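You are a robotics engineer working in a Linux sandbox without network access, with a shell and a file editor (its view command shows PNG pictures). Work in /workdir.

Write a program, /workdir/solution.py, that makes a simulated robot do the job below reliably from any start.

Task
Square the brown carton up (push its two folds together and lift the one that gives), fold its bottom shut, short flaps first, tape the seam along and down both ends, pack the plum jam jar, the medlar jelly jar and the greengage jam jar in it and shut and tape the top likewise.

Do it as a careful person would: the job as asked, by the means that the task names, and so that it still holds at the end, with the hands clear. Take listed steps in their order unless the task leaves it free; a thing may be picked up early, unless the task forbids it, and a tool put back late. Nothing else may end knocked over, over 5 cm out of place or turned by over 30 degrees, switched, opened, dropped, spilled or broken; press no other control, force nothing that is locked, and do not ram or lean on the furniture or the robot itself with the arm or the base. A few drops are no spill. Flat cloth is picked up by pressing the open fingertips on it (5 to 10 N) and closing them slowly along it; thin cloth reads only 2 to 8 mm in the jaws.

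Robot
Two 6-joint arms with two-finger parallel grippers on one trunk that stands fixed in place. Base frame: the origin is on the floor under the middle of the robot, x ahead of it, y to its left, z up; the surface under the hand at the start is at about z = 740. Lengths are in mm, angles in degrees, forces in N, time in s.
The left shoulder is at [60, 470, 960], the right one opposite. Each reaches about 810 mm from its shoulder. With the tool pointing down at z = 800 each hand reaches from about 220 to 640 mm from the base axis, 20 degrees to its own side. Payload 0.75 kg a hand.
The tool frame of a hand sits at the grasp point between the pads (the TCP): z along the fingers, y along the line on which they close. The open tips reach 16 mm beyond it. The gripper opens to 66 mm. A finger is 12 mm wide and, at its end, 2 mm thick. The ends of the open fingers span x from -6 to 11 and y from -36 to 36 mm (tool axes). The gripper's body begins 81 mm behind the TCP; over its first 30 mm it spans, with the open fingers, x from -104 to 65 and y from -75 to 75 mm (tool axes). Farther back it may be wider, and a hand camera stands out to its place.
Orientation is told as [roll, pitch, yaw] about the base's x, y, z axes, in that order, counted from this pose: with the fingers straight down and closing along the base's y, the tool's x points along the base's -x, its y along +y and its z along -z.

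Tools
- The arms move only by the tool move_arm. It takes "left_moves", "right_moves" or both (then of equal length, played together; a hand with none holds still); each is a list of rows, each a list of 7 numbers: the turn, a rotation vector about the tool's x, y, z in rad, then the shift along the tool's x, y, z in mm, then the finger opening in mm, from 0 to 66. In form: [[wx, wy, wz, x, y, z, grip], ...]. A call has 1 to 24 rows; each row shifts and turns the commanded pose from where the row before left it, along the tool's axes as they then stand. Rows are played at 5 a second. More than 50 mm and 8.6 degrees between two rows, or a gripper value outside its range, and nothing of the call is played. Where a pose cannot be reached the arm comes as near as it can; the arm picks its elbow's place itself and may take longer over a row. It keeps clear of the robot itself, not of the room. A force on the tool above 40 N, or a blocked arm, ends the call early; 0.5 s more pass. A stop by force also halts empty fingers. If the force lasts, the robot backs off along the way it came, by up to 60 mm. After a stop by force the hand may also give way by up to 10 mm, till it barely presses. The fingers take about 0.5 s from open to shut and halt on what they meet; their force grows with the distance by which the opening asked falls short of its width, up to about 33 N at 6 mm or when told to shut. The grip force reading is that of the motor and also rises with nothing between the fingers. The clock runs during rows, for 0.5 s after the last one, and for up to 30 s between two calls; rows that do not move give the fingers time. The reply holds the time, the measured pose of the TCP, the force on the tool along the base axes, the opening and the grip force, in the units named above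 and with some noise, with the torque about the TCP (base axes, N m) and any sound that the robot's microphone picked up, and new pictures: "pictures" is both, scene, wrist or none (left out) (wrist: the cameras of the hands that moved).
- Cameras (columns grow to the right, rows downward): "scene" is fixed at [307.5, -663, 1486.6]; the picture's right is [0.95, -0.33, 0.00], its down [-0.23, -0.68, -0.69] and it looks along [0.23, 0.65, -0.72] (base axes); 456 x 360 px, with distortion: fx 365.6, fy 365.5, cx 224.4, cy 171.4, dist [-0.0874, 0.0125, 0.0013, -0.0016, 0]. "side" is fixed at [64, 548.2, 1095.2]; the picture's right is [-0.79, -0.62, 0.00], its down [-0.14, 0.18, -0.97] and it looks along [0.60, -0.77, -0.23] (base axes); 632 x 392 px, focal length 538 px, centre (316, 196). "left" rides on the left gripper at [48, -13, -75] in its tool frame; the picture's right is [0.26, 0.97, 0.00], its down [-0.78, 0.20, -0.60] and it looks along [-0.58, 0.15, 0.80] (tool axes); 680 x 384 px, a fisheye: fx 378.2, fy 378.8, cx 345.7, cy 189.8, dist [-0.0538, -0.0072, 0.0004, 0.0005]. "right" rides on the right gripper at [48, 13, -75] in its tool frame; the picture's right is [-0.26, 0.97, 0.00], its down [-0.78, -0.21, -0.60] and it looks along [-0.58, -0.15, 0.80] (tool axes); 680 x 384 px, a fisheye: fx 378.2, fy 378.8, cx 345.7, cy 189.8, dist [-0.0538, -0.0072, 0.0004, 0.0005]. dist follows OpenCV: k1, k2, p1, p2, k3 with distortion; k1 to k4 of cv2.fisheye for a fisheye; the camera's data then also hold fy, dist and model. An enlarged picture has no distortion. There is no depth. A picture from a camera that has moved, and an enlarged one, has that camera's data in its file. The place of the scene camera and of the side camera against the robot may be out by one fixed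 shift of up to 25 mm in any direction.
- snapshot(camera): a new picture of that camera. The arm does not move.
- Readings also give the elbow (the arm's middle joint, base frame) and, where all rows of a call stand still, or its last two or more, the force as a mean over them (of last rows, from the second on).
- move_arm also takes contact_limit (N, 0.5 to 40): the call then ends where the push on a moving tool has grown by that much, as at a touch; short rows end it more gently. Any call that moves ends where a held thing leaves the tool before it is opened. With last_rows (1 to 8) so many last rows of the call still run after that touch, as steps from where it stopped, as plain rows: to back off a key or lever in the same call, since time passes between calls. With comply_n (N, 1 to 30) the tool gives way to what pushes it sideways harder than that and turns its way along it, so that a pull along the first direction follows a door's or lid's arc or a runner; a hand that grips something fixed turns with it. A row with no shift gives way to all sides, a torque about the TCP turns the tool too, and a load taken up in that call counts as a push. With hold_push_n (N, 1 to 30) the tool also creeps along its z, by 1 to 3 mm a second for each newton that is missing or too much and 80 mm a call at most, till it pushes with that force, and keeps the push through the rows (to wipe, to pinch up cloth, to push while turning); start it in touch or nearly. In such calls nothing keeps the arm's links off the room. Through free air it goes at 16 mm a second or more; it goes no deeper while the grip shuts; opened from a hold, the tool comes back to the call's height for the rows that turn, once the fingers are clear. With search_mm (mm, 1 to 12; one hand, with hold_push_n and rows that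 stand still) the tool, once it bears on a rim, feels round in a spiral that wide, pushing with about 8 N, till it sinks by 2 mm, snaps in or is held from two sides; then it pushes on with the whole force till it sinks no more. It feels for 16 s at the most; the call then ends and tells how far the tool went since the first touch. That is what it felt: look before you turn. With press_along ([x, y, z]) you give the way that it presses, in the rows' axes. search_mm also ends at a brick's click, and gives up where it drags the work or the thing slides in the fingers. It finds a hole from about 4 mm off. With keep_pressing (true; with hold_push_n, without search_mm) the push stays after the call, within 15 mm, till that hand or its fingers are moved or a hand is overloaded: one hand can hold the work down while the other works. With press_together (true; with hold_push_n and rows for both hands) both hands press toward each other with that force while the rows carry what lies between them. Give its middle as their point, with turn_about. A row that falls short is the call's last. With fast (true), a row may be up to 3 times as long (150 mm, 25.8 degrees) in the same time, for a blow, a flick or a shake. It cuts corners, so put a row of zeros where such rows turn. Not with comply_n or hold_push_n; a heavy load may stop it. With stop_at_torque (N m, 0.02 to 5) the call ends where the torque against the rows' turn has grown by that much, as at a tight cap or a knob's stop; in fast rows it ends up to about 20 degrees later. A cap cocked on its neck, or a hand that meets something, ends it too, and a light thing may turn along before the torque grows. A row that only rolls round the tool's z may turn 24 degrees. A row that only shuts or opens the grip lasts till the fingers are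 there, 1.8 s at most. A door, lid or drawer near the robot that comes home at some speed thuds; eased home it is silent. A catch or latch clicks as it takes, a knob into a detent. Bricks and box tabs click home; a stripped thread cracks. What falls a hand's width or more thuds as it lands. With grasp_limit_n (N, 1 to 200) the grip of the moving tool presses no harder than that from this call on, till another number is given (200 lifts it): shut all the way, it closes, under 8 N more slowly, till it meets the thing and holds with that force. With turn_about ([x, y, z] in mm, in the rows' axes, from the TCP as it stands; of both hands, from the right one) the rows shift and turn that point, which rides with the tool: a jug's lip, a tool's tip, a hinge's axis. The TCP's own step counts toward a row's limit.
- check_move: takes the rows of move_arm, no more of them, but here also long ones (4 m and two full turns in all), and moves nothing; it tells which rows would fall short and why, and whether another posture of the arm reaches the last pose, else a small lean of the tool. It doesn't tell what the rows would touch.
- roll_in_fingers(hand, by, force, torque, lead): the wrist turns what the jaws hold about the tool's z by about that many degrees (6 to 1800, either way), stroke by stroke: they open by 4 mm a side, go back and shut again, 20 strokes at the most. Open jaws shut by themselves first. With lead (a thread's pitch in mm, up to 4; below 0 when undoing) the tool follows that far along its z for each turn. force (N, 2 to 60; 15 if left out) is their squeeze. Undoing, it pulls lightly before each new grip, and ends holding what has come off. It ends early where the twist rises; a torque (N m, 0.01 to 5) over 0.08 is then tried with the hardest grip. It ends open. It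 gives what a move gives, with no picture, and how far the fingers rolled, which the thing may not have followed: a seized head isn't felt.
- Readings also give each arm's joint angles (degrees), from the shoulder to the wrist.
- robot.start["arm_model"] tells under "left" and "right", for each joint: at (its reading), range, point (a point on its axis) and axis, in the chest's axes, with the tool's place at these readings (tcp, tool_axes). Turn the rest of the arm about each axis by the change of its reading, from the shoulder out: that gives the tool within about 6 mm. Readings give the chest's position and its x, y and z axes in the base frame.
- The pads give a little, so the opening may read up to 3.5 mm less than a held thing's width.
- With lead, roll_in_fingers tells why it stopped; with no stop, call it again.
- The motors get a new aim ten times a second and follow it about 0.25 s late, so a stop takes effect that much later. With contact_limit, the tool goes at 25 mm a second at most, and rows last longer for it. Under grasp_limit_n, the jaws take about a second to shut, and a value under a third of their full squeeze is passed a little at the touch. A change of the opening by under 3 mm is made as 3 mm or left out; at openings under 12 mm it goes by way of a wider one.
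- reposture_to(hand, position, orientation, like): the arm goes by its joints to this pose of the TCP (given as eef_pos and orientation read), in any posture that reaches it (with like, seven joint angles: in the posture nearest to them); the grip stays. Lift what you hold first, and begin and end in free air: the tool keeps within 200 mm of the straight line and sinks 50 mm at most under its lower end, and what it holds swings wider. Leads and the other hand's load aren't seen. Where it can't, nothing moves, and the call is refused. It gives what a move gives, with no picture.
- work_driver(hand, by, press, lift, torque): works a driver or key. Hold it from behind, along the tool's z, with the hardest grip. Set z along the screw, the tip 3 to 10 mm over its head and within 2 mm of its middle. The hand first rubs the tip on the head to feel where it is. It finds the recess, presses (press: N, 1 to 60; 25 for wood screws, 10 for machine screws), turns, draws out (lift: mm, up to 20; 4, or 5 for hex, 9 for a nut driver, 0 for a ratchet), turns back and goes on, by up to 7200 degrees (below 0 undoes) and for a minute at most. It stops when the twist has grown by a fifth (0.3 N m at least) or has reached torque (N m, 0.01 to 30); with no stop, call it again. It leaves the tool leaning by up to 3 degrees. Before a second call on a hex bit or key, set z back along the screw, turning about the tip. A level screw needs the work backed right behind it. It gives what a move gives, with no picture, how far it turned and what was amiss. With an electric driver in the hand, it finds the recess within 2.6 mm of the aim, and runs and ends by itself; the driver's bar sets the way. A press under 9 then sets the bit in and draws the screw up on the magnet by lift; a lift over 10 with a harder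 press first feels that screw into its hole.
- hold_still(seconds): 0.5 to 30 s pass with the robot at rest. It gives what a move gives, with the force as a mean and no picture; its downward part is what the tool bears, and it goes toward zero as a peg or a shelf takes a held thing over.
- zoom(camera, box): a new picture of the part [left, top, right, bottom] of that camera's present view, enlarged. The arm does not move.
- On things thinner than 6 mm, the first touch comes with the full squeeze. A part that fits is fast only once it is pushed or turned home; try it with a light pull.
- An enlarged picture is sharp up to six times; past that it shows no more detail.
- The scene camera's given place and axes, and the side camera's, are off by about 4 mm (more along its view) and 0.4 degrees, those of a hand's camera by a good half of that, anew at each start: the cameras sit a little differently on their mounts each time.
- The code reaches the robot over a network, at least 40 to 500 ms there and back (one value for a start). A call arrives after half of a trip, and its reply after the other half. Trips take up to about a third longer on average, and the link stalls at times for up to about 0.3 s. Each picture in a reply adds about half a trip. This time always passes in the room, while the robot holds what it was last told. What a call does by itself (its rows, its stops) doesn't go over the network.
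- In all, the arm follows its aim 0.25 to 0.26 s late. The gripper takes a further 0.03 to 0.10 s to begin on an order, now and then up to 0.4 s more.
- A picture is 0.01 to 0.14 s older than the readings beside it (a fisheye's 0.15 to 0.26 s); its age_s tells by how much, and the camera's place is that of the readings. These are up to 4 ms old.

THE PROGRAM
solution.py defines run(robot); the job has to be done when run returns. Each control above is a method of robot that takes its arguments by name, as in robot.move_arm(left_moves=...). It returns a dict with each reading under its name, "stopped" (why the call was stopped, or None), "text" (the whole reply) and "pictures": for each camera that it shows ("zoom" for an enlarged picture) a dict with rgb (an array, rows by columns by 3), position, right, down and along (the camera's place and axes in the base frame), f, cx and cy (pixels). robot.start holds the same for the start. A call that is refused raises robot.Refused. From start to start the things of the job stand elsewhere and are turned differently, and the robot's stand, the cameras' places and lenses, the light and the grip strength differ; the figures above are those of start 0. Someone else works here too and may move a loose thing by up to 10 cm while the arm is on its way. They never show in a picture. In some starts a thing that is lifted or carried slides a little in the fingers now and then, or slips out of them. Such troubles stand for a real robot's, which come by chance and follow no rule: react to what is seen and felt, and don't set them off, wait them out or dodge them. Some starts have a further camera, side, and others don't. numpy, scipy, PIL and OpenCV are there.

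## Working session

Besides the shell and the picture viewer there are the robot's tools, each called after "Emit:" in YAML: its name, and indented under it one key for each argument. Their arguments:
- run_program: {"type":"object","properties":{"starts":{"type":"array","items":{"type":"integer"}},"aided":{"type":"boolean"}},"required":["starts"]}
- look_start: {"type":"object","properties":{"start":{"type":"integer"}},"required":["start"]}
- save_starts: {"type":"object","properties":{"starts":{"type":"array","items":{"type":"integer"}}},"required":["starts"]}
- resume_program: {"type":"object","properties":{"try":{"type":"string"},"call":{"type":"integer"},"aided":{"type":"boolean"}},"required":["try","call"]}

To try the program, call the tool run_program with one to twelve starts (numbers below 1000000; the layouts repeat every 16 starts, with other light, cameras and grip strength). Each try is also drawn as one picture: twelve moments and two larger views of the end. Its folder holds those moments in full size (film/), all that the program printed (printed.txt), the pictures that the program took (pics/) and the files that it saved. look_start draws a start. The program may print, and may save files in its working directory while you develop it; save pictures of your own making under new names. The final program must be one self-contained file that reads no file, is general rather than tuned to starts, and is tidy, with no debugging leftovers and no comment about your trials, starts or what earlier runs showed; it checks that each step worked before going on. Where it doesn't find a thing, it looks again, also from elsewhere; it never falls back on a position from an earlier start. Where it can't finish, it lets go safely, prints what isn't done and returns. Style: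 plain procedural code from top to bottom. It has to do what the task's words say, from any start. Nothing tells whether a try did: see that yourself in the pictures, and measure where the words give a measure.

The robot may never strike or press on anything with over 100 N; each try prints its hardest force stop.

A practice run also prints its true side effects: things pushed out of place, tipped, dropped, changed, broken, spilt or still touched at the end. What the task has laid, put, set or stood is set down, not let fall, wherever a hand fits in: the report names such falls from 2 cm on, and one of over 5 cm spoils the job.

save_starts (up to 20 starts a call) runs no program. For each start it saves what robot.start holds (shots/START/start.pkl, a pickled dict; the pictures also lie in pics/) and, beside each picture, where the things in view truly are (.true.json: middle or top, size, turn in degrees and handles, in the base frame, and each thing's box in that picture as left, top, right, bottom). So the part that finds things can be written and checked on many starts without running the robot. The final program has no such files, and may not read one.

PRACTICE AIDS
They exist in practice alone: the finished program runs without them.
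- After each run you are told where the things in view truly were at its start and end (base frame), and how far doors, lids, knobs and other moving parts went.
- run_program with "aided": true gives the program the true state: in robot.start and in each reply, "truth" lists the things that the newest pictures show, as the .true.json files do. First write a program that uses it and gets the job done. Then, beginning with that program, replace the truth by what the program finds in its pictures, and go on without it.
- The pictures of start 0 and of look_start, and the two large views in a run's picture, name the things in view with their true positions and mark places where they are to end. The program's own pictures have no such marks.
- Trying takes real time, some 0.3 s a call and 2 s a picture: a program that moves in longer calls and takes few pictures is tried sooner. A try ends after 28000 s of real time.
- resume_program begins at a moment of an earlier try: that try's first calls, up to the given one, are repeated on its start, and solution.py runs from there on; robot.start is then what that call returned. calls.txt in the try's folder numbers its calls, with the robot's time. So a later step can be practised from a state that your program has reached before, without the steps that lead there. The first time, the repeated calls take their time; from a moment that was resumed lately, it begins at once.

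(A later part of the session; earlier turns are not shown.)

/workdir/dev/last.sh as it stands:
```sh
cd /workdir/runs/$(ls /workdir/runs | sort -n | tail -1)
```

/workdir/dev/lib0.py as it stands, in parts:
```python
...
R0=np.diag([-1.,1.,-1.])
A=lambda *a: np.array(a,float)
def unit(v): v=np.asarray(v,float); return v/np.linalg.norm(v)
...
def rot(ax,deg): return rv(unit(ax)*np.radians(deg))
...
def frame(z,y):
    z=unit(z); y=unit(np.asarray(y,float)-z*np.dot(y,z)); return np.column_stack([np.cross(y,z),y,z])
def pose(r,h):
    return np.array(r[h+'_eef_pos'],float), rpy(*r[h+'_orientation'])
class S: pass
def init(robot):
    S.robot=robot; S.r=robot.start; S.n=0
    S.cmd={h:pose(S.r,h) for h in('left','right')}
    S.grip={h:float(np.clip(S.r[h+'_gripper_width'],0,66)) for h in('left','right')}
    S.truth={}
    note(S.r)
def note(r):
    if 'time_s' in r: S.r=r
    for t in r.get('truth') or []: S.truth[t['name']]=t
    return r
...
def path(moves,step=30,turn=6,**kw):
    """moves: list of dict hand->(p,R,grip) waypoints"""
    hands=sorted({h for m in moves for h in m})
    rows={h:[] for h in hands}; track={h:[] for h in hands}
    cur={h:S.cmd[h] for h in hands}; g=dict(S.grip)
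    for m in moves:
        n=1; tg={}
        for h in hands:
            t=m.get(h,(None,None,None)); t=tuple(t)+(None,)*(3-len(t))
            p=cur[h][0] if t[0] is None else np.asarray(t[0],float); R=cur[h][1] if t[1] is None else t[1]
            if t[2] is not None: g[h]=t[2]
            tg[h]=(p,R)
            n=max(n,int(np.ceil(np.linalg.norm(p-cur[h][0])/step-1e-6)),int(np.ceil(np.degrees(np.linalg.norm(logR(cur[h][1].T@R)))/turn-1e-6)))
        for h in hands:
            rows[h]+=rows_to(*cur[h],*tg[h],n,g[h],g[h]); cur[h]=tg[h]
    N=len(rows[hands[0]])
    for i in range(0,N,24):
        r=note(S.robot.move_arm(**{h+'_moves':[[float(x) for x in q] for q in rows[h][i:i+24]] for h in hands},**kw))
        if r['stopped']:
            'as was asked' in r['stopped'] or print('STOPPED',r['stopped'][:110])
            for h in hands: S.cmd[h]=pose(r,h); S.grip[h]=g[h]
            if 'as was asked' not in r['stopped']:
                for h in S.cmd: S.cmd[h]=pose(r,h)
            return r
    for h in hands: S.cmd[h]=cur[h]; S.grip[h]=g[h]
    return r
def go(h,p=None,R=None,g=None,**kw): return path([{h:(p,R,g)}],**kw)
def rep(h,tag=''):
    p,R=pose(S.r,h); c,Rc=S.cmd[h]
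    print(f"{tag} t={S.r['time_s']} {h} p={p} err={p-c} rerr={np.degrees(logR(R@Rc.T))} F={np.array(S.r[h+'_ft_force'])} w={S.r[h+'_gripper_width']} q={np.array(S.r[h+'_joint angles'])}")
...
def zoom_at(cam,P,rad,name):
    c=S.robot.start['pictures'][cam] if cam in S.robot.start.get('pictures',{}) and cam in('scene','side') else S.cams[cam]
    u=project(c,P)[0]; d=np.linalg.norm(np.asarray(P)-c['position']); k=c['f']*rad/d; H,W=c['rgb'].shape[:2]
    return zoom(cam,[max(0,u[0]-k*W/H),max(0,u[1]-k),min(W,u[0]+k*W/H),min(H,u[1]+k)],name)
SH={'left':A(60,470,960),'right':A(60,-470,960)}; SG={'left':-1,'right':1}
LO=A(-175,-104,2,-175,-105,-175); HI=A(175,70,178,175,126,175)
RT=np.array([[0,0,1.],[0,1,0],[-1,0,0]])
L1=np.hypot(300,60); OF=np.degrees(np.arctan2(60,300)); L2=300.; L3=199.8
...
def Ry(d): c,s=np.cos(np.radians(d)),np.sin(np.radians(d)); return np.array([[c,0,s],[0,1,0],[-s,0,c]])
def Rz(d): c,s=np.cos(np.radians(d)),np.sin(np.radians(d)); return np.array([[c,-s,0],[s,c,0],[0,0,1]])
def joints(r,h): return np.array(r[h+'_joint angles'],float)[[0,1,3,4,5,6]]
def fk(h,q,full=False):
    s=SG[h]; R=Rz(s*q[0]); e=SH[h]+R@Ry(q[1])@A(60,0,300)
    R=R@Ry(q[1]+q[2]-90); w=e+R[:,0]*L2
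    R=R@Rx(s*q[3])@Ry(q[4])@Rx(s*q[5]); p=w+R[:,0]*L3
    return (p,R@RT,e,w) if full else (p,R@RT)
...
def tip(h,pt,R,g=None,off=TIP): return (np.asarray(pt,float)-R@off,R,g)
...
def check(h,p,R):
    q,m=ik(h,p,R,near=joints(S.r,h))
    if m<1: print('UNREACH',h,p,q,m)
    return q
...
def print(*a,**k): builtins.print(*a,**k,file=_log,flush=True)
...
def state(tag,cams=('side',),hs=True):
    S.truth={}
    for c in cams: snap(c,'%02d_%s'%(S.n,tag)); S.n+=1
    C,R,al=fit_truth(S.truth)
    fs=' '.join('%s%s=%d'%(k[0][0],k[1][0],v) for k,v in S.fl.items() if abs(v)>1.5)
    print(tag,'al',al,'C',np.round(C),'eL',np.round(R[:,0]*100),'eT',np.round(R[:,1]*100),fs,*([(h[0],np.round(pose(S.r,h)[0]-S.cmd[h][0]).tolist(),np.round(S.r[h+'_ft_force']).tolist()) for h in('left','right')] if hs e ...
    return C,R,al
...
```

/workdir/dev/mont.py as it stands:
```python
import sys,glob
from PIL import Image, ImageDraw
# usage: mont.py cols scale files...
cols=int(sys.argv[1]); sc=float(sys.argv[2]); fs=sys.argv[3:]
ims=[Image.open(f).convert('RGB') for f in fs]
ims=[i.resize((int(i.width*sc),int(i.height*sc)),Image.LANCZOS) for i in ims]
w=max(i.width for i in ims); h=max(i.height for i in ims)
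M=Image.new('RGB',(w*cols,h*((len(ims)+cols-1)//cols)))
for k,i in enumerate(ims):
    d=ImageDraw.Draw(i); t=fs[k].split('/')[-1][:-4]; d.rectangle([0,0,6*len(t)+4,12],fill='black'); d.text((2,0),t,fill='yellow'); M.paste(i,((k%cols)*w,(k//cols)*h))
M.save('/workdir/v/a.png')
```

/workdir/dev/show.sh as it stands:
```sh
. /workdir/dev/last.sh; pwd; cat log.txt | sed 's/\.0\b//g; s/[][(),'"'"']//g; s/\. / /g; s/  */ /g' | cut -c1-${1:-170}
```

View /workdir/v/a.png

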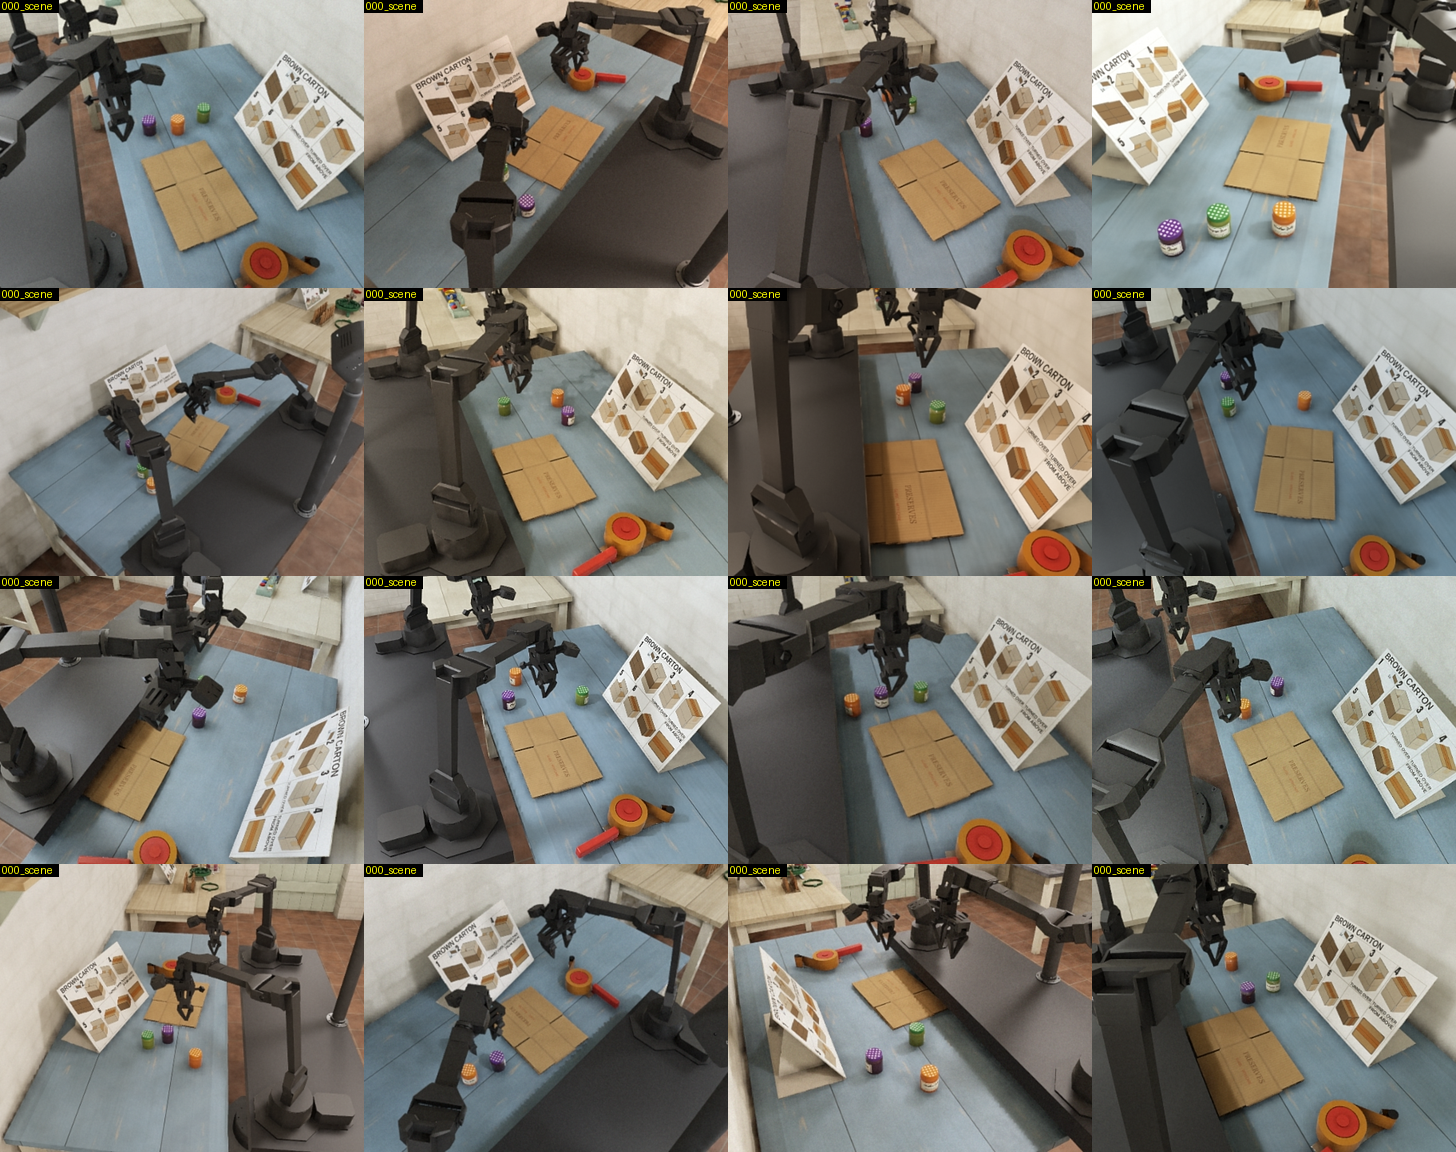

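```bash
cd /workdir; tail -1 runs/015_start4/calls.txt; cat >> dev/lib0.py <<'EOF'
def turn_box(C,ax,half,deg,C1,dims,tilt=55,g=56,sq=11,a0=None,ax1=None):
    """ax: horizontal unit vector toward left hand; dims: corner list (along, up) in the turning plane"""
    a0=-deg/2 if a0 is None else a0; side=np.cross(ax,Z); ax1=ax if ax1 is None else ax1
    yaw=np.degrees(np.arctan2(np.cross(ax,ax1)[2],ax@ax1))
    def poses(c,a,gap,f=0):
        m={}; W=Rz(yaw*f)
        for h,s in(('left',1),('right',-1)):
            R=W@rot(ax,a0+a)@frame(-s*ax*np.sin(np.radians(tilt))-Z*np.cos(np.radians(tilt)),s*side)
            m[h]=tip(h,c+s*W@ax*(half+gap),R,g)
        return m
    for h in('left','right'):
        for a in(0,deg): check(h,*poses(C,a,0)[h][:2])
    path([poses(C+130*Z,0,50)]); path([poses(C,0,30)],step=20); path([poses(C,0,5)],step=8); path([poses(C,0,-sq)],step=4); state('grip')
    mv=[]
    for f in np.linspace(0,1,int(abs(deg)/6)+1):
        low=max(-(rot(ax,deg*f)@(side*u+Z*w))[2] for u,w in dims); c=C+(C1-C)*f; c[2]=740+low+22
        mv.append(poses(c,deg*f,-sq,f))
    path(mv,step=10); state('turned')
    path([poses(C1-2*Z,deg,-sq,1)],step=4); state('down')
    path([poses(C1-2*Z,deg,5,1)],step=4); path([poses(C1,deg,40,1)],step=12); path([poses(C1+150*Z,deg,60,1)]); state('free')
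EOF
cat > dev/e6.py <<'EOF'
def run(robot):
    init(robot)
    C,R,al=state('s',('scene','side'))
    turn_box(C,-unit(R[:,0]*A(1,1,0)),103.5,90,A(380,-20,858),[(u,w) for u in(-118,118) for w in(-74,74)],ax1=A(0,1,0))
EOF
cat dev/lib0.py dev/e6.py > solution.py
```

```text
55 101.5 s snapshot
```

Emit:
resume_program:
  try: "015_start4"
  call: 55
  aided: true

```text
start 4: the program ran to its end; ended at 129 s after 16 calls; force stops 0; side effects: none; picture: runs/016_start4/film.png
truly, at the start (base frame, mm): brown carton middle [395.0, 4.0, 742.0], turned -79.0 degrees; plum jam jar middle [576.0, 185.0, 772.0], turned -12.0 degrees; brown carton inside top [353.0, -4.0, 813.0], turned -79.0 degrees; medlar jelly jar middle [343.0, 278.0, 772.0], turned -140.0 degrees; greengage jam jar middle [433.0, 246.0, 772.0], turned 154.0 degrees; brown carton left bottom flap middle [310.0, 18.0, 748.0], turned to 0.0 degrees (shut 90.0, open 0.0); brown carton front bottom flap middle [312.0, -12.0, 742.0], turned to 0.0 degrees (shut 90.0, open 0.0); brown carton left wall middle [389.0, 33.0, 748.0], turned to 2.0 degrees (shut 90.0, open 0.0); brown carton back bottom flap middle [339.0, -149.0, 751.0], turned to 0.0 degrees (shut 90.0, open 0.0); brown carton back wall middle [421.0, -134.0, 751.0], turned to 178.0 degrees (shut 90.0, open 0.0); brown carton left top flap middle [467.0, 49.0, 748.0], turned to 0.0 degrees (shut 90.0, open 0.0); brown carton front top flap middle [477.0, 20.0, 742.0], turned to 0.0 degrees (shut 90.0, open 0.0); brown carton right bottom flap middle [348.0, -178.0, 744.0], turned to -0.0 degrees (shut 90.0, open 0.0); brown carton right wall middle [427.0, -163.0, 744.0], turned to 2.0 degrees (shut 90.0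, open 0.0); brown carton back top flap middle [503.0, -118.0, 751.0], turned to 0.0 degrees (shut 90.0, open 0.0); brown carton right top flap middle [505.0, -148.0, 744.0], turned to -0.0 degrees (shut 90.0, open 0.0)
truly, at the end (base frame, mm): brown carton middle [410.0, 12.0, 742.0], turned -103.0 degrees; plum jam jar middle [588.0, 198.0, 772.0], turned -12.0 degrees; medlar jelly jar middle [343.0, 278.0, 772.0], turned -140.0 degrees; greengage jam jar middle [422.0, 259.0, 772.0], turned 161.0 degrees; brown carton back bottom flap middle [328.0, 31.0, 885.0], turned to 0.0 degrees (shut 90.0, open 0.0); brown carton back wall middle [410.0, 12.0, 885.0], turned to 89.9 degrees (shut 90.0, open 0.0); brown carton back top flap middle [492.0, -6.0, 885.0], turned to 0.0 degrees (shut 90.0, open 0.0); brown carton left bottom flap middle [355.0, 129.0, 814.0], turned to -0.0 degrees (shut 90.0, open 0.0); brown carton right top flap middle [466.0, -105.0, 814.0], turned to 0.0 degrees (shut 90.0, open 0.0); brown carton left wall middle [432.0, 111.0, 814.0], turned to 90.1 degrees (shut 90.0, open 0.0); brown carton right wall middle [388.0, -87.0, 814.0], turned to 90.1 degrees (shut 90.0, open 0.0); brown carton left top flap middle [510.0, 94.0, 814.0], turned to -0.0 degrees (shut 90.0, open 0.0); brown carton right bottom flap middle [310.0, -70.0, 814.0], turned to 0.0 degrees (shut 90.0, open 0.0); red tape gun middle [439.0, -441.0, 769.0], turned 10.0 degrees; brown carton front bottom flap middle [328.0, 30.0, 742.0], turned to 0.4 degrees (shut 90.0, open 0.0); brown carton front top flap middle [492.0, -7.0, 742.0], turned to 0.2 degrees (shut 90.0, open 0.0)
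truly, parts that move: brown carton left bottom flap turns from 90 (shut) to 0 (open) degrees: 0 at the start, 0 to 0 on the way, -0 at the end; brown carton front bottom flap turns from 90 (shut) to 0 (open) degrees: 0 at the start, 0 to 0.4 on the way, 0.4 at the end; brown carton left wall turns from 90 (shut) to 0 (open) degrees: 2 at the start, 2 to 125.8 on the way, 90.1 at the end; brown carton back bottom flap turns from 90 (shut) to 0 (open) degrees: 0 at the start, 0 to 0 on the way, 0 at the end; brown carton back wall turns from 90 (shut) to 0 (open) degrees: 178 at the start, 54.2 to 178 on the way, 89.9 at the end; brown carton left top flap turns from 90 (shut) to 0 (open) degrees: 0 at the start, 0 to 0 on the way, -0 at the end; brown carton front top flap turns from 90 (shut) to 0 (open) degrees: 0 at the start, 0 to 0.2 on the way, 0.2 at the end; brown carton right bottom flap turns from 90 (shut) to 0 (open) degrees: -0 at the start, -0 to -0 on the way, 0 at the end
```

```bash
cd /workdir; sh dev/show.sh; . dev/last.sh; python3 ../../dev/mont.py 3 0.75 0*.png
```

```text
/workdir/runs/016_start4
s al 90.1 C 410 12 814 eL -22 -98 0 eT 98 -22 0 l 0 0 0 2 0 -1 r 0 0 0 1 -0 -1
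grip al 90.1 C 410 12 814 eL -22 -98 0 eT 98 -22 0 l 1 22 135 -4 2 1 r -1 -40 119 -2 -3 1
turned al 90.1 C 410 12 814 eL -22 -98 0 eT 98 -22 0 l 3 19 136 -2 0 1 r 10 -35 115 -5 -1 0
down al 90.1 C 410 12 814 eL -22 -98 0 eT 98 -22 0 l 3 19 139 0 -0 1 r 8 -36 120 1 0 2
free al 90.1 C 410 12 814 eL -22 -98 0 eT 98 -22 0 l 4 18 125 1 -1 -2 r 41 -31 108 -2 -0 -2
```

View /workdir/v/a.png

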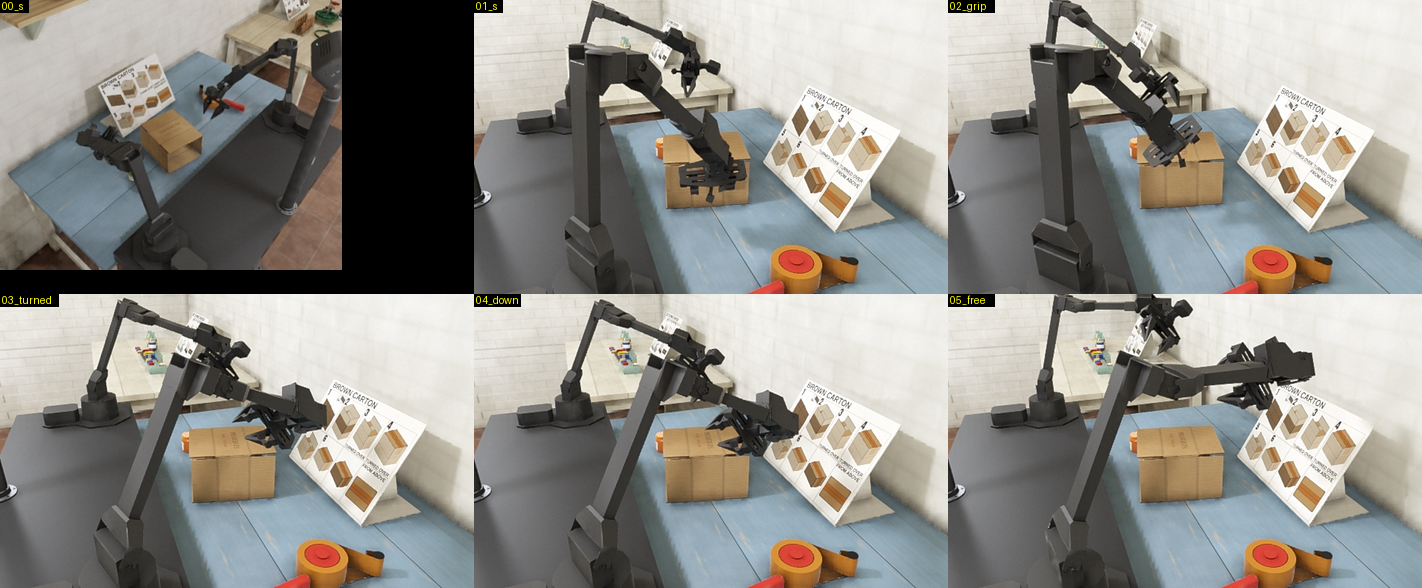

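```bash
cd /workdir; tail -17 runs/016_start4/calls.txt | tr '\n' ';'; cat > dev/e6b.py <<'EOF'
def run(robot):
    init(robot)
    C,R,al=state('s',('scene','side'))
    ax=-unit(R[:,0]*A(1,1,0)); side=np.cross(ax,Z)
    def poses(c,a,gap):
        return {h:tip(h,c+s*ax*(103.5+gap),rot(ax,-45+a)@frame(-s*ax*np.sin(np.radians(55))-Z*np.cos(np.radians(55)),s*side),56) for h,s in(('left',1),('right',-1))}
    r=path([poses(C+130*Z,0,50)]); print(r['text'][:900]); rep('left'); rep('right')
    r=path([poses(C,0,30)],step=20); print(r['text'][:900]); rep('left'); rep('right')
EOF
cat dev/lib0.py dev/e6b.py > solution.py
```

```text
55 101.5 s snapshot;56 101.8 s snapshot;57 102.3 s snapshot;58 107.8 s move_arm;59 108.7 s move_arm;60 110.3 s move_arm;61 111.8 s move_arm;62 112.1 s snapshot;63 118.0 s move_arm;64 120.5 s move_arm;65 120.7 s snapshot;66 122.9 s move_arm;67 123.1 s snapshot;68 124.9 s move_arm;69 126.2 s move_arm;70 128.2 s move_arm;71 128.4 s snapshot;
```

Emit:
resume_program:
  try: "015_start4"
  call: 55
  aided: true

```text
start 4: the program ran to its end; ended at 109 s after 4 calls; force stops 0; side effects: none; picture: runs/017_start4/film.png
truly, at the start (base frame, mm): brown carton middle [395.0, 4.0, 742.0], turned -79.0 degrees; plum jam jar middle [576.0, 185.0, 772.0], turned -12.0 degrees; brown carton inside top [353.0, -4.0, 813.0], turned -79.0 degrees; medlar jelly jar middle [343.0, 278.0, 772.0], turned -140.0 degrees; greengage jam jar middle [433.0, 246.0, 772.0], turned 154.0 degrees; brown carton left bottom flap middle [310.0, 18.0, 748.0], turned to 0.0 degrees (shut 90.0, open 0.0); brown carton front bottom flap middle [312.0, -12.0, 742.0], turned to 0.0 degrees (shut 90.0, open 0.0); brown carton left wall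 middle [389.0, 33.0, 748.0], turned to 2.0 degrees (shut 90.0, open 0.0); brown carton back bottom flap middle [339.0, -149.0, 751.0], turned to 0.0 degrees (shut 90.0, open 0.0); brown carton back wall middle [421.0, -134.0, 751.0], turned to 178.0 degrees (shut 90.0, open 0.0); brown carton left top flap middle [467.0, 49.0, 748.0], turned to 0.0 degrees (shut 90.0, open 0.0); brown carton front top flap middle [477.0, 20.0, 742.0], turned to 0.0 degrees (shut 90.0, open 0.0); brown carton right bottom flap middle [348.0, -178.0, 744.0], turned to -0.0 degrees (shut 90.0, open 0.0); brown carton right wall middle [427.0, -163.0, 744.0], turned to 2.0 degrees (shut 90.0, open 0.0); brown carton back top flap middle [503.0, -118.0, 751.0], turned to 0.0 degrees (shut 90.0, open 0.0); brown carton right top flap middle [505.0, -148.0, 744.0], turned to -0.0 degrees (shut 90.0, open 0.0)
truly, at the end (base frame, mm): brown carton middle [410.0, 12.0, 742.0], turned -103.0 degrees; plum jam jar middle [588.0, 198.0, 772.0], turned -12.0 degrees; medlar jelly jar middle [343.0, 278.0, 772.0], turned -140.0 degrees; greengage jam jar middle [422.0, 259.0, 772.0], turned 161.0 degrees; brown carton right wall middle [388.0, -87.0, 814.0], turned to 90.1 degrees (shut 90.0, open 0.0); brown carton left wall middle [432.0, 111.0, 814.0], turned to 90.1 degrees (shut 90.0, open 0.0); brown carton right bottom flap middle [310.0, -70.0, 814.0], turned to 0.0 degrees (shut 90.0, open 0.0); brown carton left bottom flap middle [355.0, 129.0, 814.0], turned to -0.0 degrees (shut 90.0, open 0.0); brown carton right top flap middle [466.0, -105.0, 814.0], turned to 0.0 degrees (shut 90.0, open 0.0); brown carton back wall middle [410.0, 12.0, 885.0], turned to 89.9 degrees (shut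 90.0, open 0.0); brown carton left top flap middle [510.0, 94.0, 814.0], turned to -0.0 degrees (shut 90.0, open 0.0); brown carton back bottom flap middle [328.0, 31.0, 885.0], turned to 0.0 degrees (shut 90.0, open 0.0); brown carton back top flap middle [492.0, -6.0, 885.0], turned to 0.0 degrees (shut 90.0, open 0.0); brown carton front bottom flap middle [328.0, 30.0, 742.0], turned to 0.4 degrees (shut 90.0, open 0.0); red tape gun middle [439.0, -441.0, 769.0], turned 10.0 degrees; leaflet middle [754.0, -100.0, 873.0], turned -90.0 degrees
truly, parts that move: brown carton left bottom flap turns from 90 (shut) to 0 (open) degrees: 0 at the start, 0 to 0 on the way, -0 at the end; brown carton front bottom flap turns from 90 (shut) to 0 (open) degrees: 0 at the start, 0 to 0.4 on the way, 0.4 at the end; brown carton left wall turns from 90 (shut) to 0 (open) degrees: 2 at the start, 2 to 90.1 on the way, 90.1 at the end; brown carton back bottom flap turns from 90 (shut) to 0 (open) degrees: 0 at the start, 0 to 0 on the way, 0 at the end; brown carton back wall turns from 90 (shut) to 0 (open) degrees: 178 at the start, 89.9 to 178 on the way, 89.9 at the end; brown carton left top flap turns from 90 (shut) to 0 (open) degrees: 0 at the start, 0 to 0 on the way, -0 at the end; brown carton front top flap turns from 90 (shut) to 0 (open) degrees: 0 at the start, 0 to 0.2 on the way, 0.2 at the end; brown carton right bottom flap turns from 90 (shut) to 0 (open) degrees: -0 at the start, -0 to -0 on the way, 0 at the end
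```

```bash
cd /workdir; sh dev/show.sh 600
```

```text
/workdir/runs/017_start4
s al 90.1 C 410 12 814 eL -22 -98 0 eT 98 -22 0 l 0 0 0 2 0 -1 r 0 0 0 1 -0 -1
time_s: 107.8
left_eef_pos: 437.3 176.4 957.6
left_orientation: 59.5 -34.7 -147.8
left_ft_force: -2.3 0.7 1
left_wrist_torque: 0.09 -0.03 0.07
left_gripper_width: 56.2
left_grip_force: 0.1
left_joint angles: 19.3 13.5 0 117.5 90.7 49.6 -175.1
left_elbow: 181 428.1 1238
right_eef_pos: 367.4 -167.9 936.5
right_orientation: -44 -39.3 112
right_ft_force: 0.4 0.8 -2.7
right_wrist_torque: -0.09 0.02 -0.1
right_gripper_width: 56
right_grip_force: 0.1
right_joint angles: 37.9 -0.3 0 135.4 124.1 17.4 -175.6
right_elbow: 106 -433.9 1260
left joints allow a turn about the tools z of: 0 -350
right joints allow a turn about the tools z of: 350 0
chest position: 0.1 -0.1 960
chest axes: 1 0 0 0 1 0 0 0 1
stops so far: 1 the hardest at 42 N
 t=107.8 left p=437.3 176.4 957.6 err=-1.1 1.5 5.9 rerr= 0.8 -0.3 -0.3 F=-2.3 0.7 1 w=56.2 q= 19.3 13.5 0 117.5 90.7 49.6 -175.1
 t=107.8 right p= 367.4 -167.9 936.5 err= 1.1 -20.4 -15.2 rerr=-2.5 13.2 -0.8 F= 0.4 0.8 -2.7 w=56 q= 37.9 -0.3 0 135.4 124.1 17.4 -175.6
time_s: 108.7
left_eef_pos: 437.1 176.1 957.8
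left_orientation: 59.6 -34.7 -148
left_ft_force: -2.8 0.7 1.6
left_wrist_torque: 0.13 -0.01 0.11
left_gripper_width: 56.2
left_grip_force: 0.1
left_joint angles: 19.3 13.6 0 117.5 90.8 49.7 -175.2
left_elbow: 181 428.1 1238
left hand out of reach approached as far as the arm can: row 1 row 1: joint 6 at its end 1 is at the shoulder; short by 22 mm and 1 degrees
right_eef_pos: 367.4 -166.9 937.6
right_orientation: -44 -39.6 112.1
right_ft_force: -0.2 -1.5 -1.6
right_wrist_torque: -0.03 -0.01 -0.11
right_gripper_width: 56
right_grip_force: 0
right_joint angles: 37.9 -0.3 0 135.3 123.9 17.6 -175.2
right_elbow: 106 -433.9 1260
right hand out of reach approached as far as the arm can: row 1 row 1: joint 6 at its end 1 is at the shoulder; short by 15 mm and 0
 t=108.7 left p=437.1 176.1 957.8 err= 3 20.7 136.1 rerr= 0.8 -0.3 -0.4 F=-2.8 0.7 1.6 w=56.2 q= 19.3 13.6 0 117.5 90.8 49.7 -175.2
 t=108.7 right p= 367.4 -166.9 937.6 err= -3.2 -39 115.9 rerr=-2.2 13.3 -0.7 F=-0.2 -1.5 -1.6 w=56 q= 37.9 -0.3 0 135.3 123.9 17.6 -175.2
```

```bash
cd /workdir
python3 - <<'EOF'
s=open('dev/lib0.py').read()
s=s.replace("""        if r['stopped']:
            'as was""","""        if 'out of reach' in r['text']:
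            print('SHORT',[l[:150] for l in r['text'].split('\\n') if 'out of reach' in l])
            for h in hands: S.cmd[h]=pose(r,h); S.grip[h]=g[h]
            raise SystemExit
        if r['stopped']:
            'as was""")
s+='''
def ikb(h,p,R,sg):
    s=SG[h]; w=p-R[:,2]*L3-SH[h]; q1=np.degrees(np.arctan2(w[1],w[0])); r=np.hypot(w[0],w[1]); d=np.linalg.norm(w)
    over=max(0,d-(L1+L2-1)); d=min(d,L1+L2-1)
    a=np.degrees(np.arccos((L1*L1+d*d-L2*L2)/(2*L1*d))); b=np.degrees(np.arccos((L1*L1+L2*L2-d*d)/(2*L1*L2)))
    q2=np.degrees(np.arctan2(r,w[2]))-a-OF; q3=180-b+OF
    M=(Rz(q1)@Ry(q2+q3-90)).T@R@RT.T
    q5=sg*np.degrees(np.arccos(np.clip(M[0,0],-1,1)))
    q4=np.degrees(np.arctan2(sg*M[1,0],-sg*M[2,0])); q6=np.degrees(np.arctan2(sg*M[0,1],sg*M[0,2]))
    q=A(s*q1,q2,q3,s*q4,q5,s*q6)
    return q,min(np.min(q-LO),np.min(HI-q),q3-OF-8,abs(q5)+2)-over
def branch(h,ps):
    """best wrist branch for a dense list of poses: (margin, sign)"""
    out=[]
    for sg in(1,-1):
        Q=[ikb(h,p[0],p[1],sg) for p in ps]; m=min(x[1] for x in Q); q=np.array([x[0] for x in Q])
        if len(q)>1 and np.abs(np.diff(q,axis=0)).max()>120: m=-50
        out.append((round(min(m,15)+(.5 if sg*joints(S.r,h)[4]>0 else 0),1),sg))
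    return max(out)
def repost(h,p,R,sg,g=None):
    q,m=ikb(h,p,R,sg); q0=joints(S.r,h)
    if q0[4]*sg>0: return jgo2(h,q,g)
    o=Rot.from_matrix(R@R0).as_euler('xyz',degrees=True)
    r=note(S.robot.reposture_to(hand=h,position=[float(x) for x in p],orientation=[float(x) for x in o],like=[float(x) for x in np.insert(q,2,0)])); S.cmd[h]=(p,R)
    if g is not None: go(h,g=g)
def jgo2(h,q,g=None,**kw):
    q0=ikb(h,*S.cmd[h],np.sign(q[4]))[0]; n=int(np.abs(q-q0).max()/4)+1
    return path([{h:fk(h,q0+(q-q0)*(i+1)/n)+(g,)} for i in range(n)],step=45,turn=8,**kw)
'''
s=s.replace("""    for h in('left','right'):
        for a in(0,deg): check(h,*poses(C,a,0)[h][:2])
    path([poses(C+130*Z,0,50)]); path""","""    for h in('left','right'):
        m,sg=branch(h,[poses(C+z*Z,0,50*z/130)[h] for z in(130,60)]+[poses(C+(C1-C)*f+40*Z*np.sin(f*np.pi),deg*f,0,f)[h] for f in np.linspace(0,1,15)]+[poses(C1+150*Z,deg,60,1)[h]]); print(h,m,sg)
        P=poses(C+130*Z,0,50)[h]; repost(h,P[0],P[1],sg,g)
    path""")
open('dev/lib0.py','w').write(s)
EOF
cat dev/lib0.py dev/e6.py > solution.py
```

```text
(no output)
```

Emit:
resume_program:
  try: "015_start4"
  call: 55
  aided: true

```text
start 4: the program ran to its end; ended at 135 s after 19 calls; force stops 1, the hardest at 40 N; side effects: none; picture: runs/018_start4/film.png
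truly, at the start (base frame, mm): brown carton middle [395.0, 4.0, 742.0], turned -79.0 degrees; plum jam jar middle [576.0, 185.0, 772.0], turned -12.0 degrees; brown carton inside top [353.0, -4.0, 813.0], turned -79.0 degrees; medlar jelly jar middle [343.0, 278.0, 772.0], turned -140.0 degrees; greengage jam jar middle [433.0, 246.0, 772.0], turned 154.0 degrees; brown carton left bottom flap middle [310.0, 18.0, 748.0], turned to 0.0 degrees (shut 90.0, open 0.0); brown carton front bottom flap middle [312.0, -12.0, 742.0], turned to 0.0 degrees (shut 90.0, open 0.0); brown carton left wall middle [389.0, 33.0, 748.0], turned to 2.0 degrees (shut 90.0, open 0.0); brown carton back bottom flap middle [339.0, -149.0, 751.0], turned to 0.0 degrees (shut 90.0, open 0.0); brown carton back wall middle [421.0, -134.0, 751.0], turned to 178.0 degrees (shut 90.0, open 0.0); brown carton left top flap middle [467.0, 49.0, 748.0], turned to 0.0 degrees (shut 90.0, open 0.0); brown carton front top flap middle [477.0, 20.0, 742.0], turned to 0.0 degrees (shut 90.0, open 0.0); brown carton right bottom flap middle [348.0, -178.0, 744.0], turned to -0.0 degrees (shut 90.0, open 0.0); brown carton right wall middle [427.0, -163.0, 744.0], turned to 2.0 degrees (shut 90.0, open 0.0); brown carton back top flap middle [503.0, -118.0, 751.0], turned to 0.0 degrees (shut 90.0, open 0.0); brown carton right top flap middle [505.0, -148.0, 744.0], turned to -0.0 degrees (shut 90.0, open 0.0)
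truly, at the end (base frame, mm): brown carton middle [381.0, -8.0, 742.0], turned -91.0 degrees; plum jam jar middle [588.0, 198.0, 772.0], turned -12.0 degrees; medlar jelly jar middle [343.0, 278.0, 772.0], turned -140.0 degrees; greengage jam jar middle [423.0, 272.0, 772.0], turned 159.0 degrees; brown carton left wall middle [384.0, 87.0, 814.0], turned to 84.1 degrees (shut 90.0, open 0.0); brown carton right wall middle [379.0, -117.0, 813.0], turned to 84.1 degrees (shut 90.0, open 0.0); brown carton back wall middle [381.0, -22.0, 885.0], turned to 95.9 degrees (shut 90.0, open 0.0); brown carton right top flap middle [459.0, -118.0, 813.0], turned to 0.0 degrees (shut 90.0, open 0.0); brown carton left top flap middle [463.0, 85.0, 814.0], turned to -0.0 degrees (shut 90.0, open 0.0); brown carton back top flap middle [465.0, -24.0, 885.0], turned to 0.0 degrees (shut 90.0, open 0.0); brown carton left bottom flap middle [304.0, 89.0, 814.0], turned to -0.0 degrees (shut 90.0, open 0.0); brown carton right bottom flap middle [299.0, -115.0, 813.0], turned to 0.0 degrees (shut 90.0, open 0.0); brown carton back bottom flap middle [297.0, -20.0, 885.0], turned to 0.0 degrees (shut 90.0, open 0.0); brown carton front top flap middle [465.0, -10.0, 742.0], turned to 0.9 degrees (shut 90.0, open 0.0); brown carton front bottom flap middle [298.0, -6.0, 742.0], turned to 0.4 degrees (shut 90.0, open 0.0); red tape gun middle [439.0, -441.0, 769.0], turned 10.0 degrees
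truly, parts that move: brown carton left bottom flap turns from 90 (shut) to 0 (open) degrees: 0 at the start, 0 to 0 on the way, -0 at the end; brown carton front bottom flap turns from 90 (shut) to 0 (open) degrees: 0 at the start, 0 to 0.4 on the way, 0.4 at the end; brown carton left wall turns from 90 (shut) to 0 (open) degrees: 2 at the start, 2 to 90.2 on the way, 84.1 at the end; brown carton back bottom flap turns from 90 (shut) to 0 (open) degrees: 0 at the start, 0 to 0 on the way, 0 at the end; brown carton back wall turns from 90 (shut) to 0 (open) degrees: 178 at the start, 89.8 to 178 on the way, 95.9 at the end; brown carton left top flap turns from 90 (shut) to 0 (open) degrees: 0 at the start, 0 to 0 on the way, -0 at the end; brown carton front top flap turns from 90 (shut) to 0 (open) degrees: 0 at the start, 0 to 0.9 on the way, 0.9 at the end; brown carton right bottom flap turns from 90 (shut) to 0 (open) degrees: -0 at the start, -0 to -0 on the way, 0 at the end
```

```bash
cd /workdir; sh dev/show.sh; . dev/last.sh; tail -1 calls.txt; python3 ../../dev/mont.py 4 0.6 0[2-5]*.png
```

```text
/workdir/runs/018_start4
s al 90.1 C 410 12 814 eL -22 -98 0 eT 98 -22 0 l 0 0 0 2 0 -1 r 0 0 0 1 -0 -1
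left 15 -1
right 15 -1
grip al 89.8 C 414 21 814 eL -23 -97 -0 eT 97 -23 0 l 18 19 4 1 8 12 r 6 -17 -10 -5 -10 3
turned al 86.7 C 388 -8 813 eL 0 -100 -0 eT 100 0 0 l 17 22 -6 -2 12 4 r 16 -8 30 -6 -12 32
STOPPED stopped in row 3 right hand: the force on the tool passed its limit at 40 N the readings are from after the
down al 86.4 C 388 -8 813 eL 0 -100 -0 eT 100 0 -0 l 0 0 0 0 2 3 r 0 0 0 -2 -4 4
free al 84.1 C 381 -15 813 eL -2 -100 -0 eT 100 -2 0 l -5 -1 -9 0 0 -3 r -2 3 -9 1 1 -3
74 134.4 s snapshot
```

View /workdir/v/a.png

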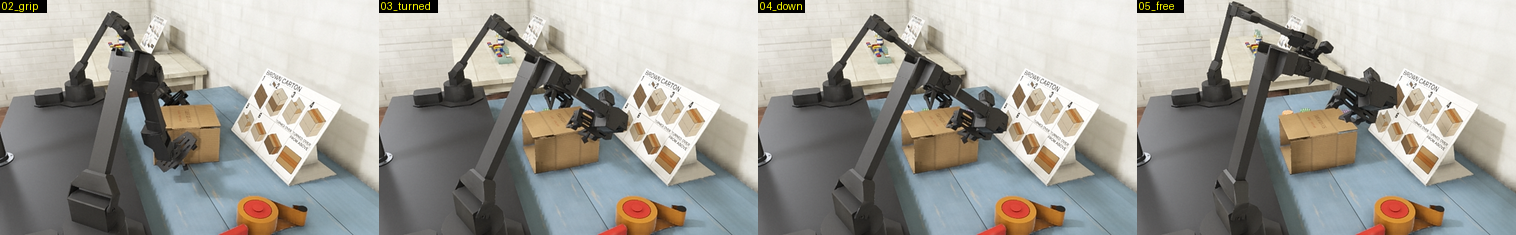

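```bash
cd /workdir; . dev/last.sh; ls film | tr '\n' ' '; python3 - <<'EOF'
from PIL import Image
import glob
fs=['02_grip.png','03_turned.png']+sorted(glob.glob('film/*'))[-5:-1]
for i,f in enumerate(fs):
    im=Image.open(f).convert('RGB'); 
    if i<2: im=im.crop((200,100,500,300)).resize((600,400),Image.LANCZOS)
    im.save(f'/workdir/v/t{i}.png')
EOF
python3 ../../dev/mont.py 3 0.85 /workdir/v/t[0-5].png
```

```text
00_101s.png 01_102s.png 02_102s.png 03_108s.png 04_108s.png 05_113s.png 06_113s.png 07_122s.png 08_122s.png 09_131s.png 10_131s.png 11_135s.png 
```

View /workdir/v/a.png

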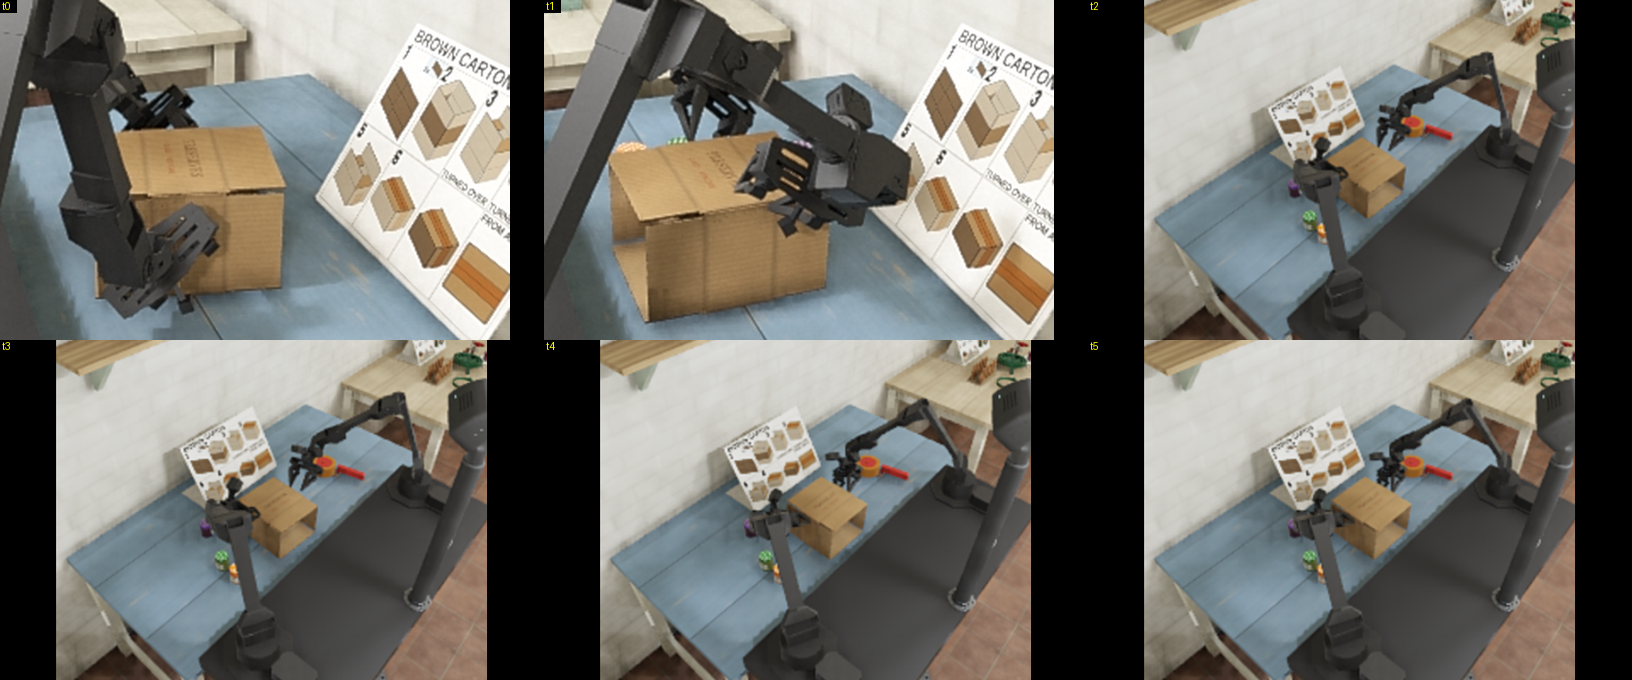

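```bash
cd /workdir; cat > dev/e7.py <<'EOF'
def run(robot):
    init(robot)
    C,R,al=state('s',('scene','side'))
    ax=A(0,1,0); side=np.cross(ax,Z)
    def poses(c,a,gap,tilt):
        return {h:tip(h,c+s*ax*(103.5+gap),rot(ax,a)@frame(-s*ax*np.sin(np.radians(tilt))-Z*np.cos(np.radians(tilt)),s*side),56) for h,s in(('left',1),('right',-1))}
    for tilt,sq in((55,5),(65,15)):
        path([poses(C+130*Z,0,50,tilt)]); path([poses(C+20*Z,0,30,tilt)]); path([poses(C+20*Z,0,-sq,tilt)],step=5); state('grip')
        for z in(35,50,65):
            path([poses(C+z*Z,0,-sq,tilt)],step=5); state('up%d'%z)
        path([poses(C+15*Z,0,-sq,tilt)],step=5); path([poses(C+15*Z,0,30,tilt)],step=5); C,R,al=state('rel')
EOF
cat dev/lib0.py dev/e7.py > solution.py
```

```text
(no output)
```

Emit:
resume_program:
  try: "018_start4"
  call: 74
  aided: true

```text
start 4: the program ran to its end; ended at 170 s after 28 calls; force stops 1, the hardest at 40 N; side effects: none; picture: runs/019_start4/film.png
truly, at the start (base frame, mm): brown carton middle [395.0, 4.0, 742.0], turned -79.0 degrees; plum jam jar middle [576.0, 185.0, 772.0], turned -12.0 degrees; brown carton inside top [353.0, -4.0, 813.0], turned -79.0 degrees; medlar jelly jar middle [343.0, 278.0, 772.0], turned -140.0 degrees; greengage jam jar middle [433.0, 246.0, 772.0], turned 154.0 degrees; brown carton left bottom flap middle [310.0, 18.0, 748.0], turned to 0.0 degrees (shut 90.0, open 0.0); brown carton front bottom flap middle [312.0, -12.0, 742.0], turned to 0.0 degrees (shut 90.0, open 0.0); brown carton left wall middle [389.0, 33.0, 748.0], turned to 2.0 degrees (shut 90.0, open 0.0); brown carton back bottom flap middle [339.0, -149.0, 751.0], turned to 0.0 degrees (shut 90.0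, open 0.0); brown carton back wall middle [421.0, -134.0, 751.0], turned to 178.0 degrees (shut 90.0, open 0.0); brown carton left top flap middle [467.0, 49.0, 748.0], turned to 0.0 degrees (shut 90.0, open 0.0); brown carton front top flap middle [477.0, 20.0, 742.0], turned to 0.0 degrees (shut 90.0, open 0.0); brown carton right bottom flap middle [348.0, -178.0, 744.0], turned to -0.0 degrees (shut 90.0, open 0.0); brown carton right wall middle [427.0, -163.0, 744.0], turned to 2.0 degrees (shut 90.0, open 0.0); brown carton back top flap middle [503.0, -118.0, 751.0], turned to 0.0 degrees (shut 90.0, open 0.0); brown carton right top flap middle [505.0, -148.0, 744.0], turned to -0.0 degrees (shut 90.0, open 0.0)
truly, at the end (base frame, mm): brown carton middle [388.0, 33.0, 742.0], turned -89.0 degrees; plum jam jar middle [588.0, 198.0, 772.0], turned -12.0 degrees; brown carton inside top [346.0, 32.0, 813.0], turned -89.0 degrees; medlar jelly jar middle [343.0, 278.0, 772.0], turned -140.0 degrees; greengage jam jar middle [423.0, 272.0, 772.0], turned 159.0 degrees; brown carton left wall middle [387.0, 104.0, 807.0], turned to 64.0 degrees (shut 90.0, open 0.0); brown carton right wall middle [389.0, -99.0, 806.0], turned to 64.0 degrees (shut 90.0, open 0.0); brown carton left top flap middle [467.0, 105.0, 807.0], turned to -0.0 degrees (shut 90.0, open 0.0); brown carton right bottom flap middle [309.0, -100.0, 806.0], turned to 0.0 degrees (shut 90.0, open 0.0); brown carton right top flap middle [469.0, -98.0, 806.0], turned to 0.0 degrees (shut 90.0, open 0.0); brown carton left bottom flap middle [307.0, 103.0, 807.0], turned to -0.0 degrees (shut 90.0, open 0.0); brown carton back wall middle [388.0, -28.0, 871.0], turned to 116.0 degrees (shut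 90.0, open 0.0); brown carton front top flap middle [471.0, 34.0, 742.0], turned to 0.9 degrees (shut 90.0, open 0.0); brown carton back bottom flap middle [305.0, -29.0, 871.0], turned to 0.0 degrees (shut 90.0, open 0.0); brown carton back top flap middle [472.0, -27.0, 871.0], turned to 0.0 degrees (shut 90.0, open 0.0); brown carton front bottom flap middle [304.0, 32.0, 742.0], turned to 0.4 degrees (shut 90.0, open 0.0)
truly, parts that move: brown carton left bottom flap turns from 90 (shut) to 0 (open) degrees: 0 at the start, 0 to 0 on the way, -0 at the end; brown carton front bottom flap turns from 90 (shut) to 0 (open) degrees: 0 at the start, 0 to 0.4 on the way, 0.4 at the end; brown carton left wall turns from 90 (shut) to 0 (open) degrees: 2 at the start, 2 to 90.2 on the way, 64 at the end; brown carton back bottom flap turns from 90 (shut) to 0 (open) degrees: 0 at the start, 0 to 0 on the way, 0 at the end; brown carton back wall turns from 90 (shut) to 0 (open) degrees: 178 at the start, 89.8 to 178 on the way, 116 at the end; brown carton left top flap turns from 90 (shut) to 0 (open) degrees: 0 at the start, 0 to 0 on the way, -0 at the end; brown carton front top flap turns from 90 (shut) to 0 (open) degrees: 0 at the start, 0 to 0.9 on the way, 0.9 at the end; brown carton right bottom flap turns from 90 (shut) to 0 (open) degrees: -0 at the start, -0 to -0 on the way, 0 at the end
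```

```bash
cd /workdir; sh dev/show.sh; . dev/last.sh; tail -1 calls.txt
```

```text
/workdir/runs/019_start4
s al 84.1 C 381 -15 813 eL -2 -100 -0 eT 100 -2 0 l 0 0 0 -0 0 -3 r 0 0 0 1 -0 -3
grip al 83.2 C 385 -14 814 eL 3 -100 1 eT 100 3 -0 l 11 6 9 -4 6 2 r 9 -10 8 -4 -7 2
up35 al 82.9 C 386 -13 814 eL 3 -100 1 eT 100 3 -0 l 8 6 -2 0 2 -3 r 8 -10 -3 0 -2 -4
up50 al 82.9 C 386 -11 814 eL 4 -100 1 eT 100 4 -0 l 9 6 -2 2 2 -1 r 8 -10 -3 -0 -2 -4
up65 al 83 C 386 -10 815 eL 3 -100 2 eT 100 3 -0 l 7 6 -3 -0 3 -4 r 7 -10 -2 1 -3 -3
rel al 70.3 C 384 -7 809 eL 2 -100 0 eT 100 2 0 l 7 -3 2 4 -3 -3 r 6 0 3 4 3 -2
grip al 52.400000000000006 C 388 -7 837 eL 1 -96 28 eT 100 1 0 l 8 3 12 -4 4 2 r 7 -6 10 -3 -4 2
up35 al 52.2 C 389 -6 837 eL 2 -96 29 eT 100 2 0 l 7 2 0 2 0 -3 r 7 -6 -1 2 -0 -5
up50 al 52.3 C 388 -1 840 eL 2 -95 31 eT 100 2 0 l 7 2 2 3 -1 -3 r 7 -5 -0 3 1 -4
up65 al 53 C 389 3 842 eL 2 -95 32 eT 100 2 -0 l 7 1 3 4 -2 -3 r 7 -4 -0 3 1 -4
rel al 64 C 388 2 806 eL 1 -100 0 eT 100 1 -0 l 8 -3 4 4 -2 -3 r 5 -0 2 4 2 -4
102 169.4 s snapshot
```

```bash
cd /workdir; cat > dev/e7.py <<'EOF'
def run(robot):
    init(robot)
    C,R,al=state('s',('scene','side'))
    ax=-unit(R[:,0]*A(1,1,0)); side=np.cross(ax,Z)
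    def poses(c,a,gap,tilt,g=56):
        return {h:tip(h,c+s*ax*(103.5+gap),rot(ax,a)@frame(-s*ax*np.sin(np.radians(tilt))-Z*np.cos(np.radians(tilt)),s*side),g) for h,s in(('left',1),('right',-1))}
    tilt=50
    for h in('left','right'):
        P=poses(C+130*Z,0,50,tilt)[h]; repost(h,P[0],P[1],-1,56)
    path([poses(C+20*Z,0,30,tilt)]); path([poses(C+20*Z,0,-22,tilt)],step=5); state('grip')
    for z in(35,50,65):
        path([poses(C+z*Z,0,-22,tilt)],step=5); state('up%d'%z)
    zoom_at('side',C,200,'z')
    path([poses(C+15*Z,0,-22,tilt)],step=5); state('dn')
    path([poses(C+15*Z,0,-40,tilt)],step=5); state('grip')
    for z in(35,50,65):
        path([poses(C+z*Z,0,-40,tilt)],step=5); state('up%d'%z)
EOF
cat dev/lib0.py dev/e7.py > solution.py
```

```text
(no output)
```

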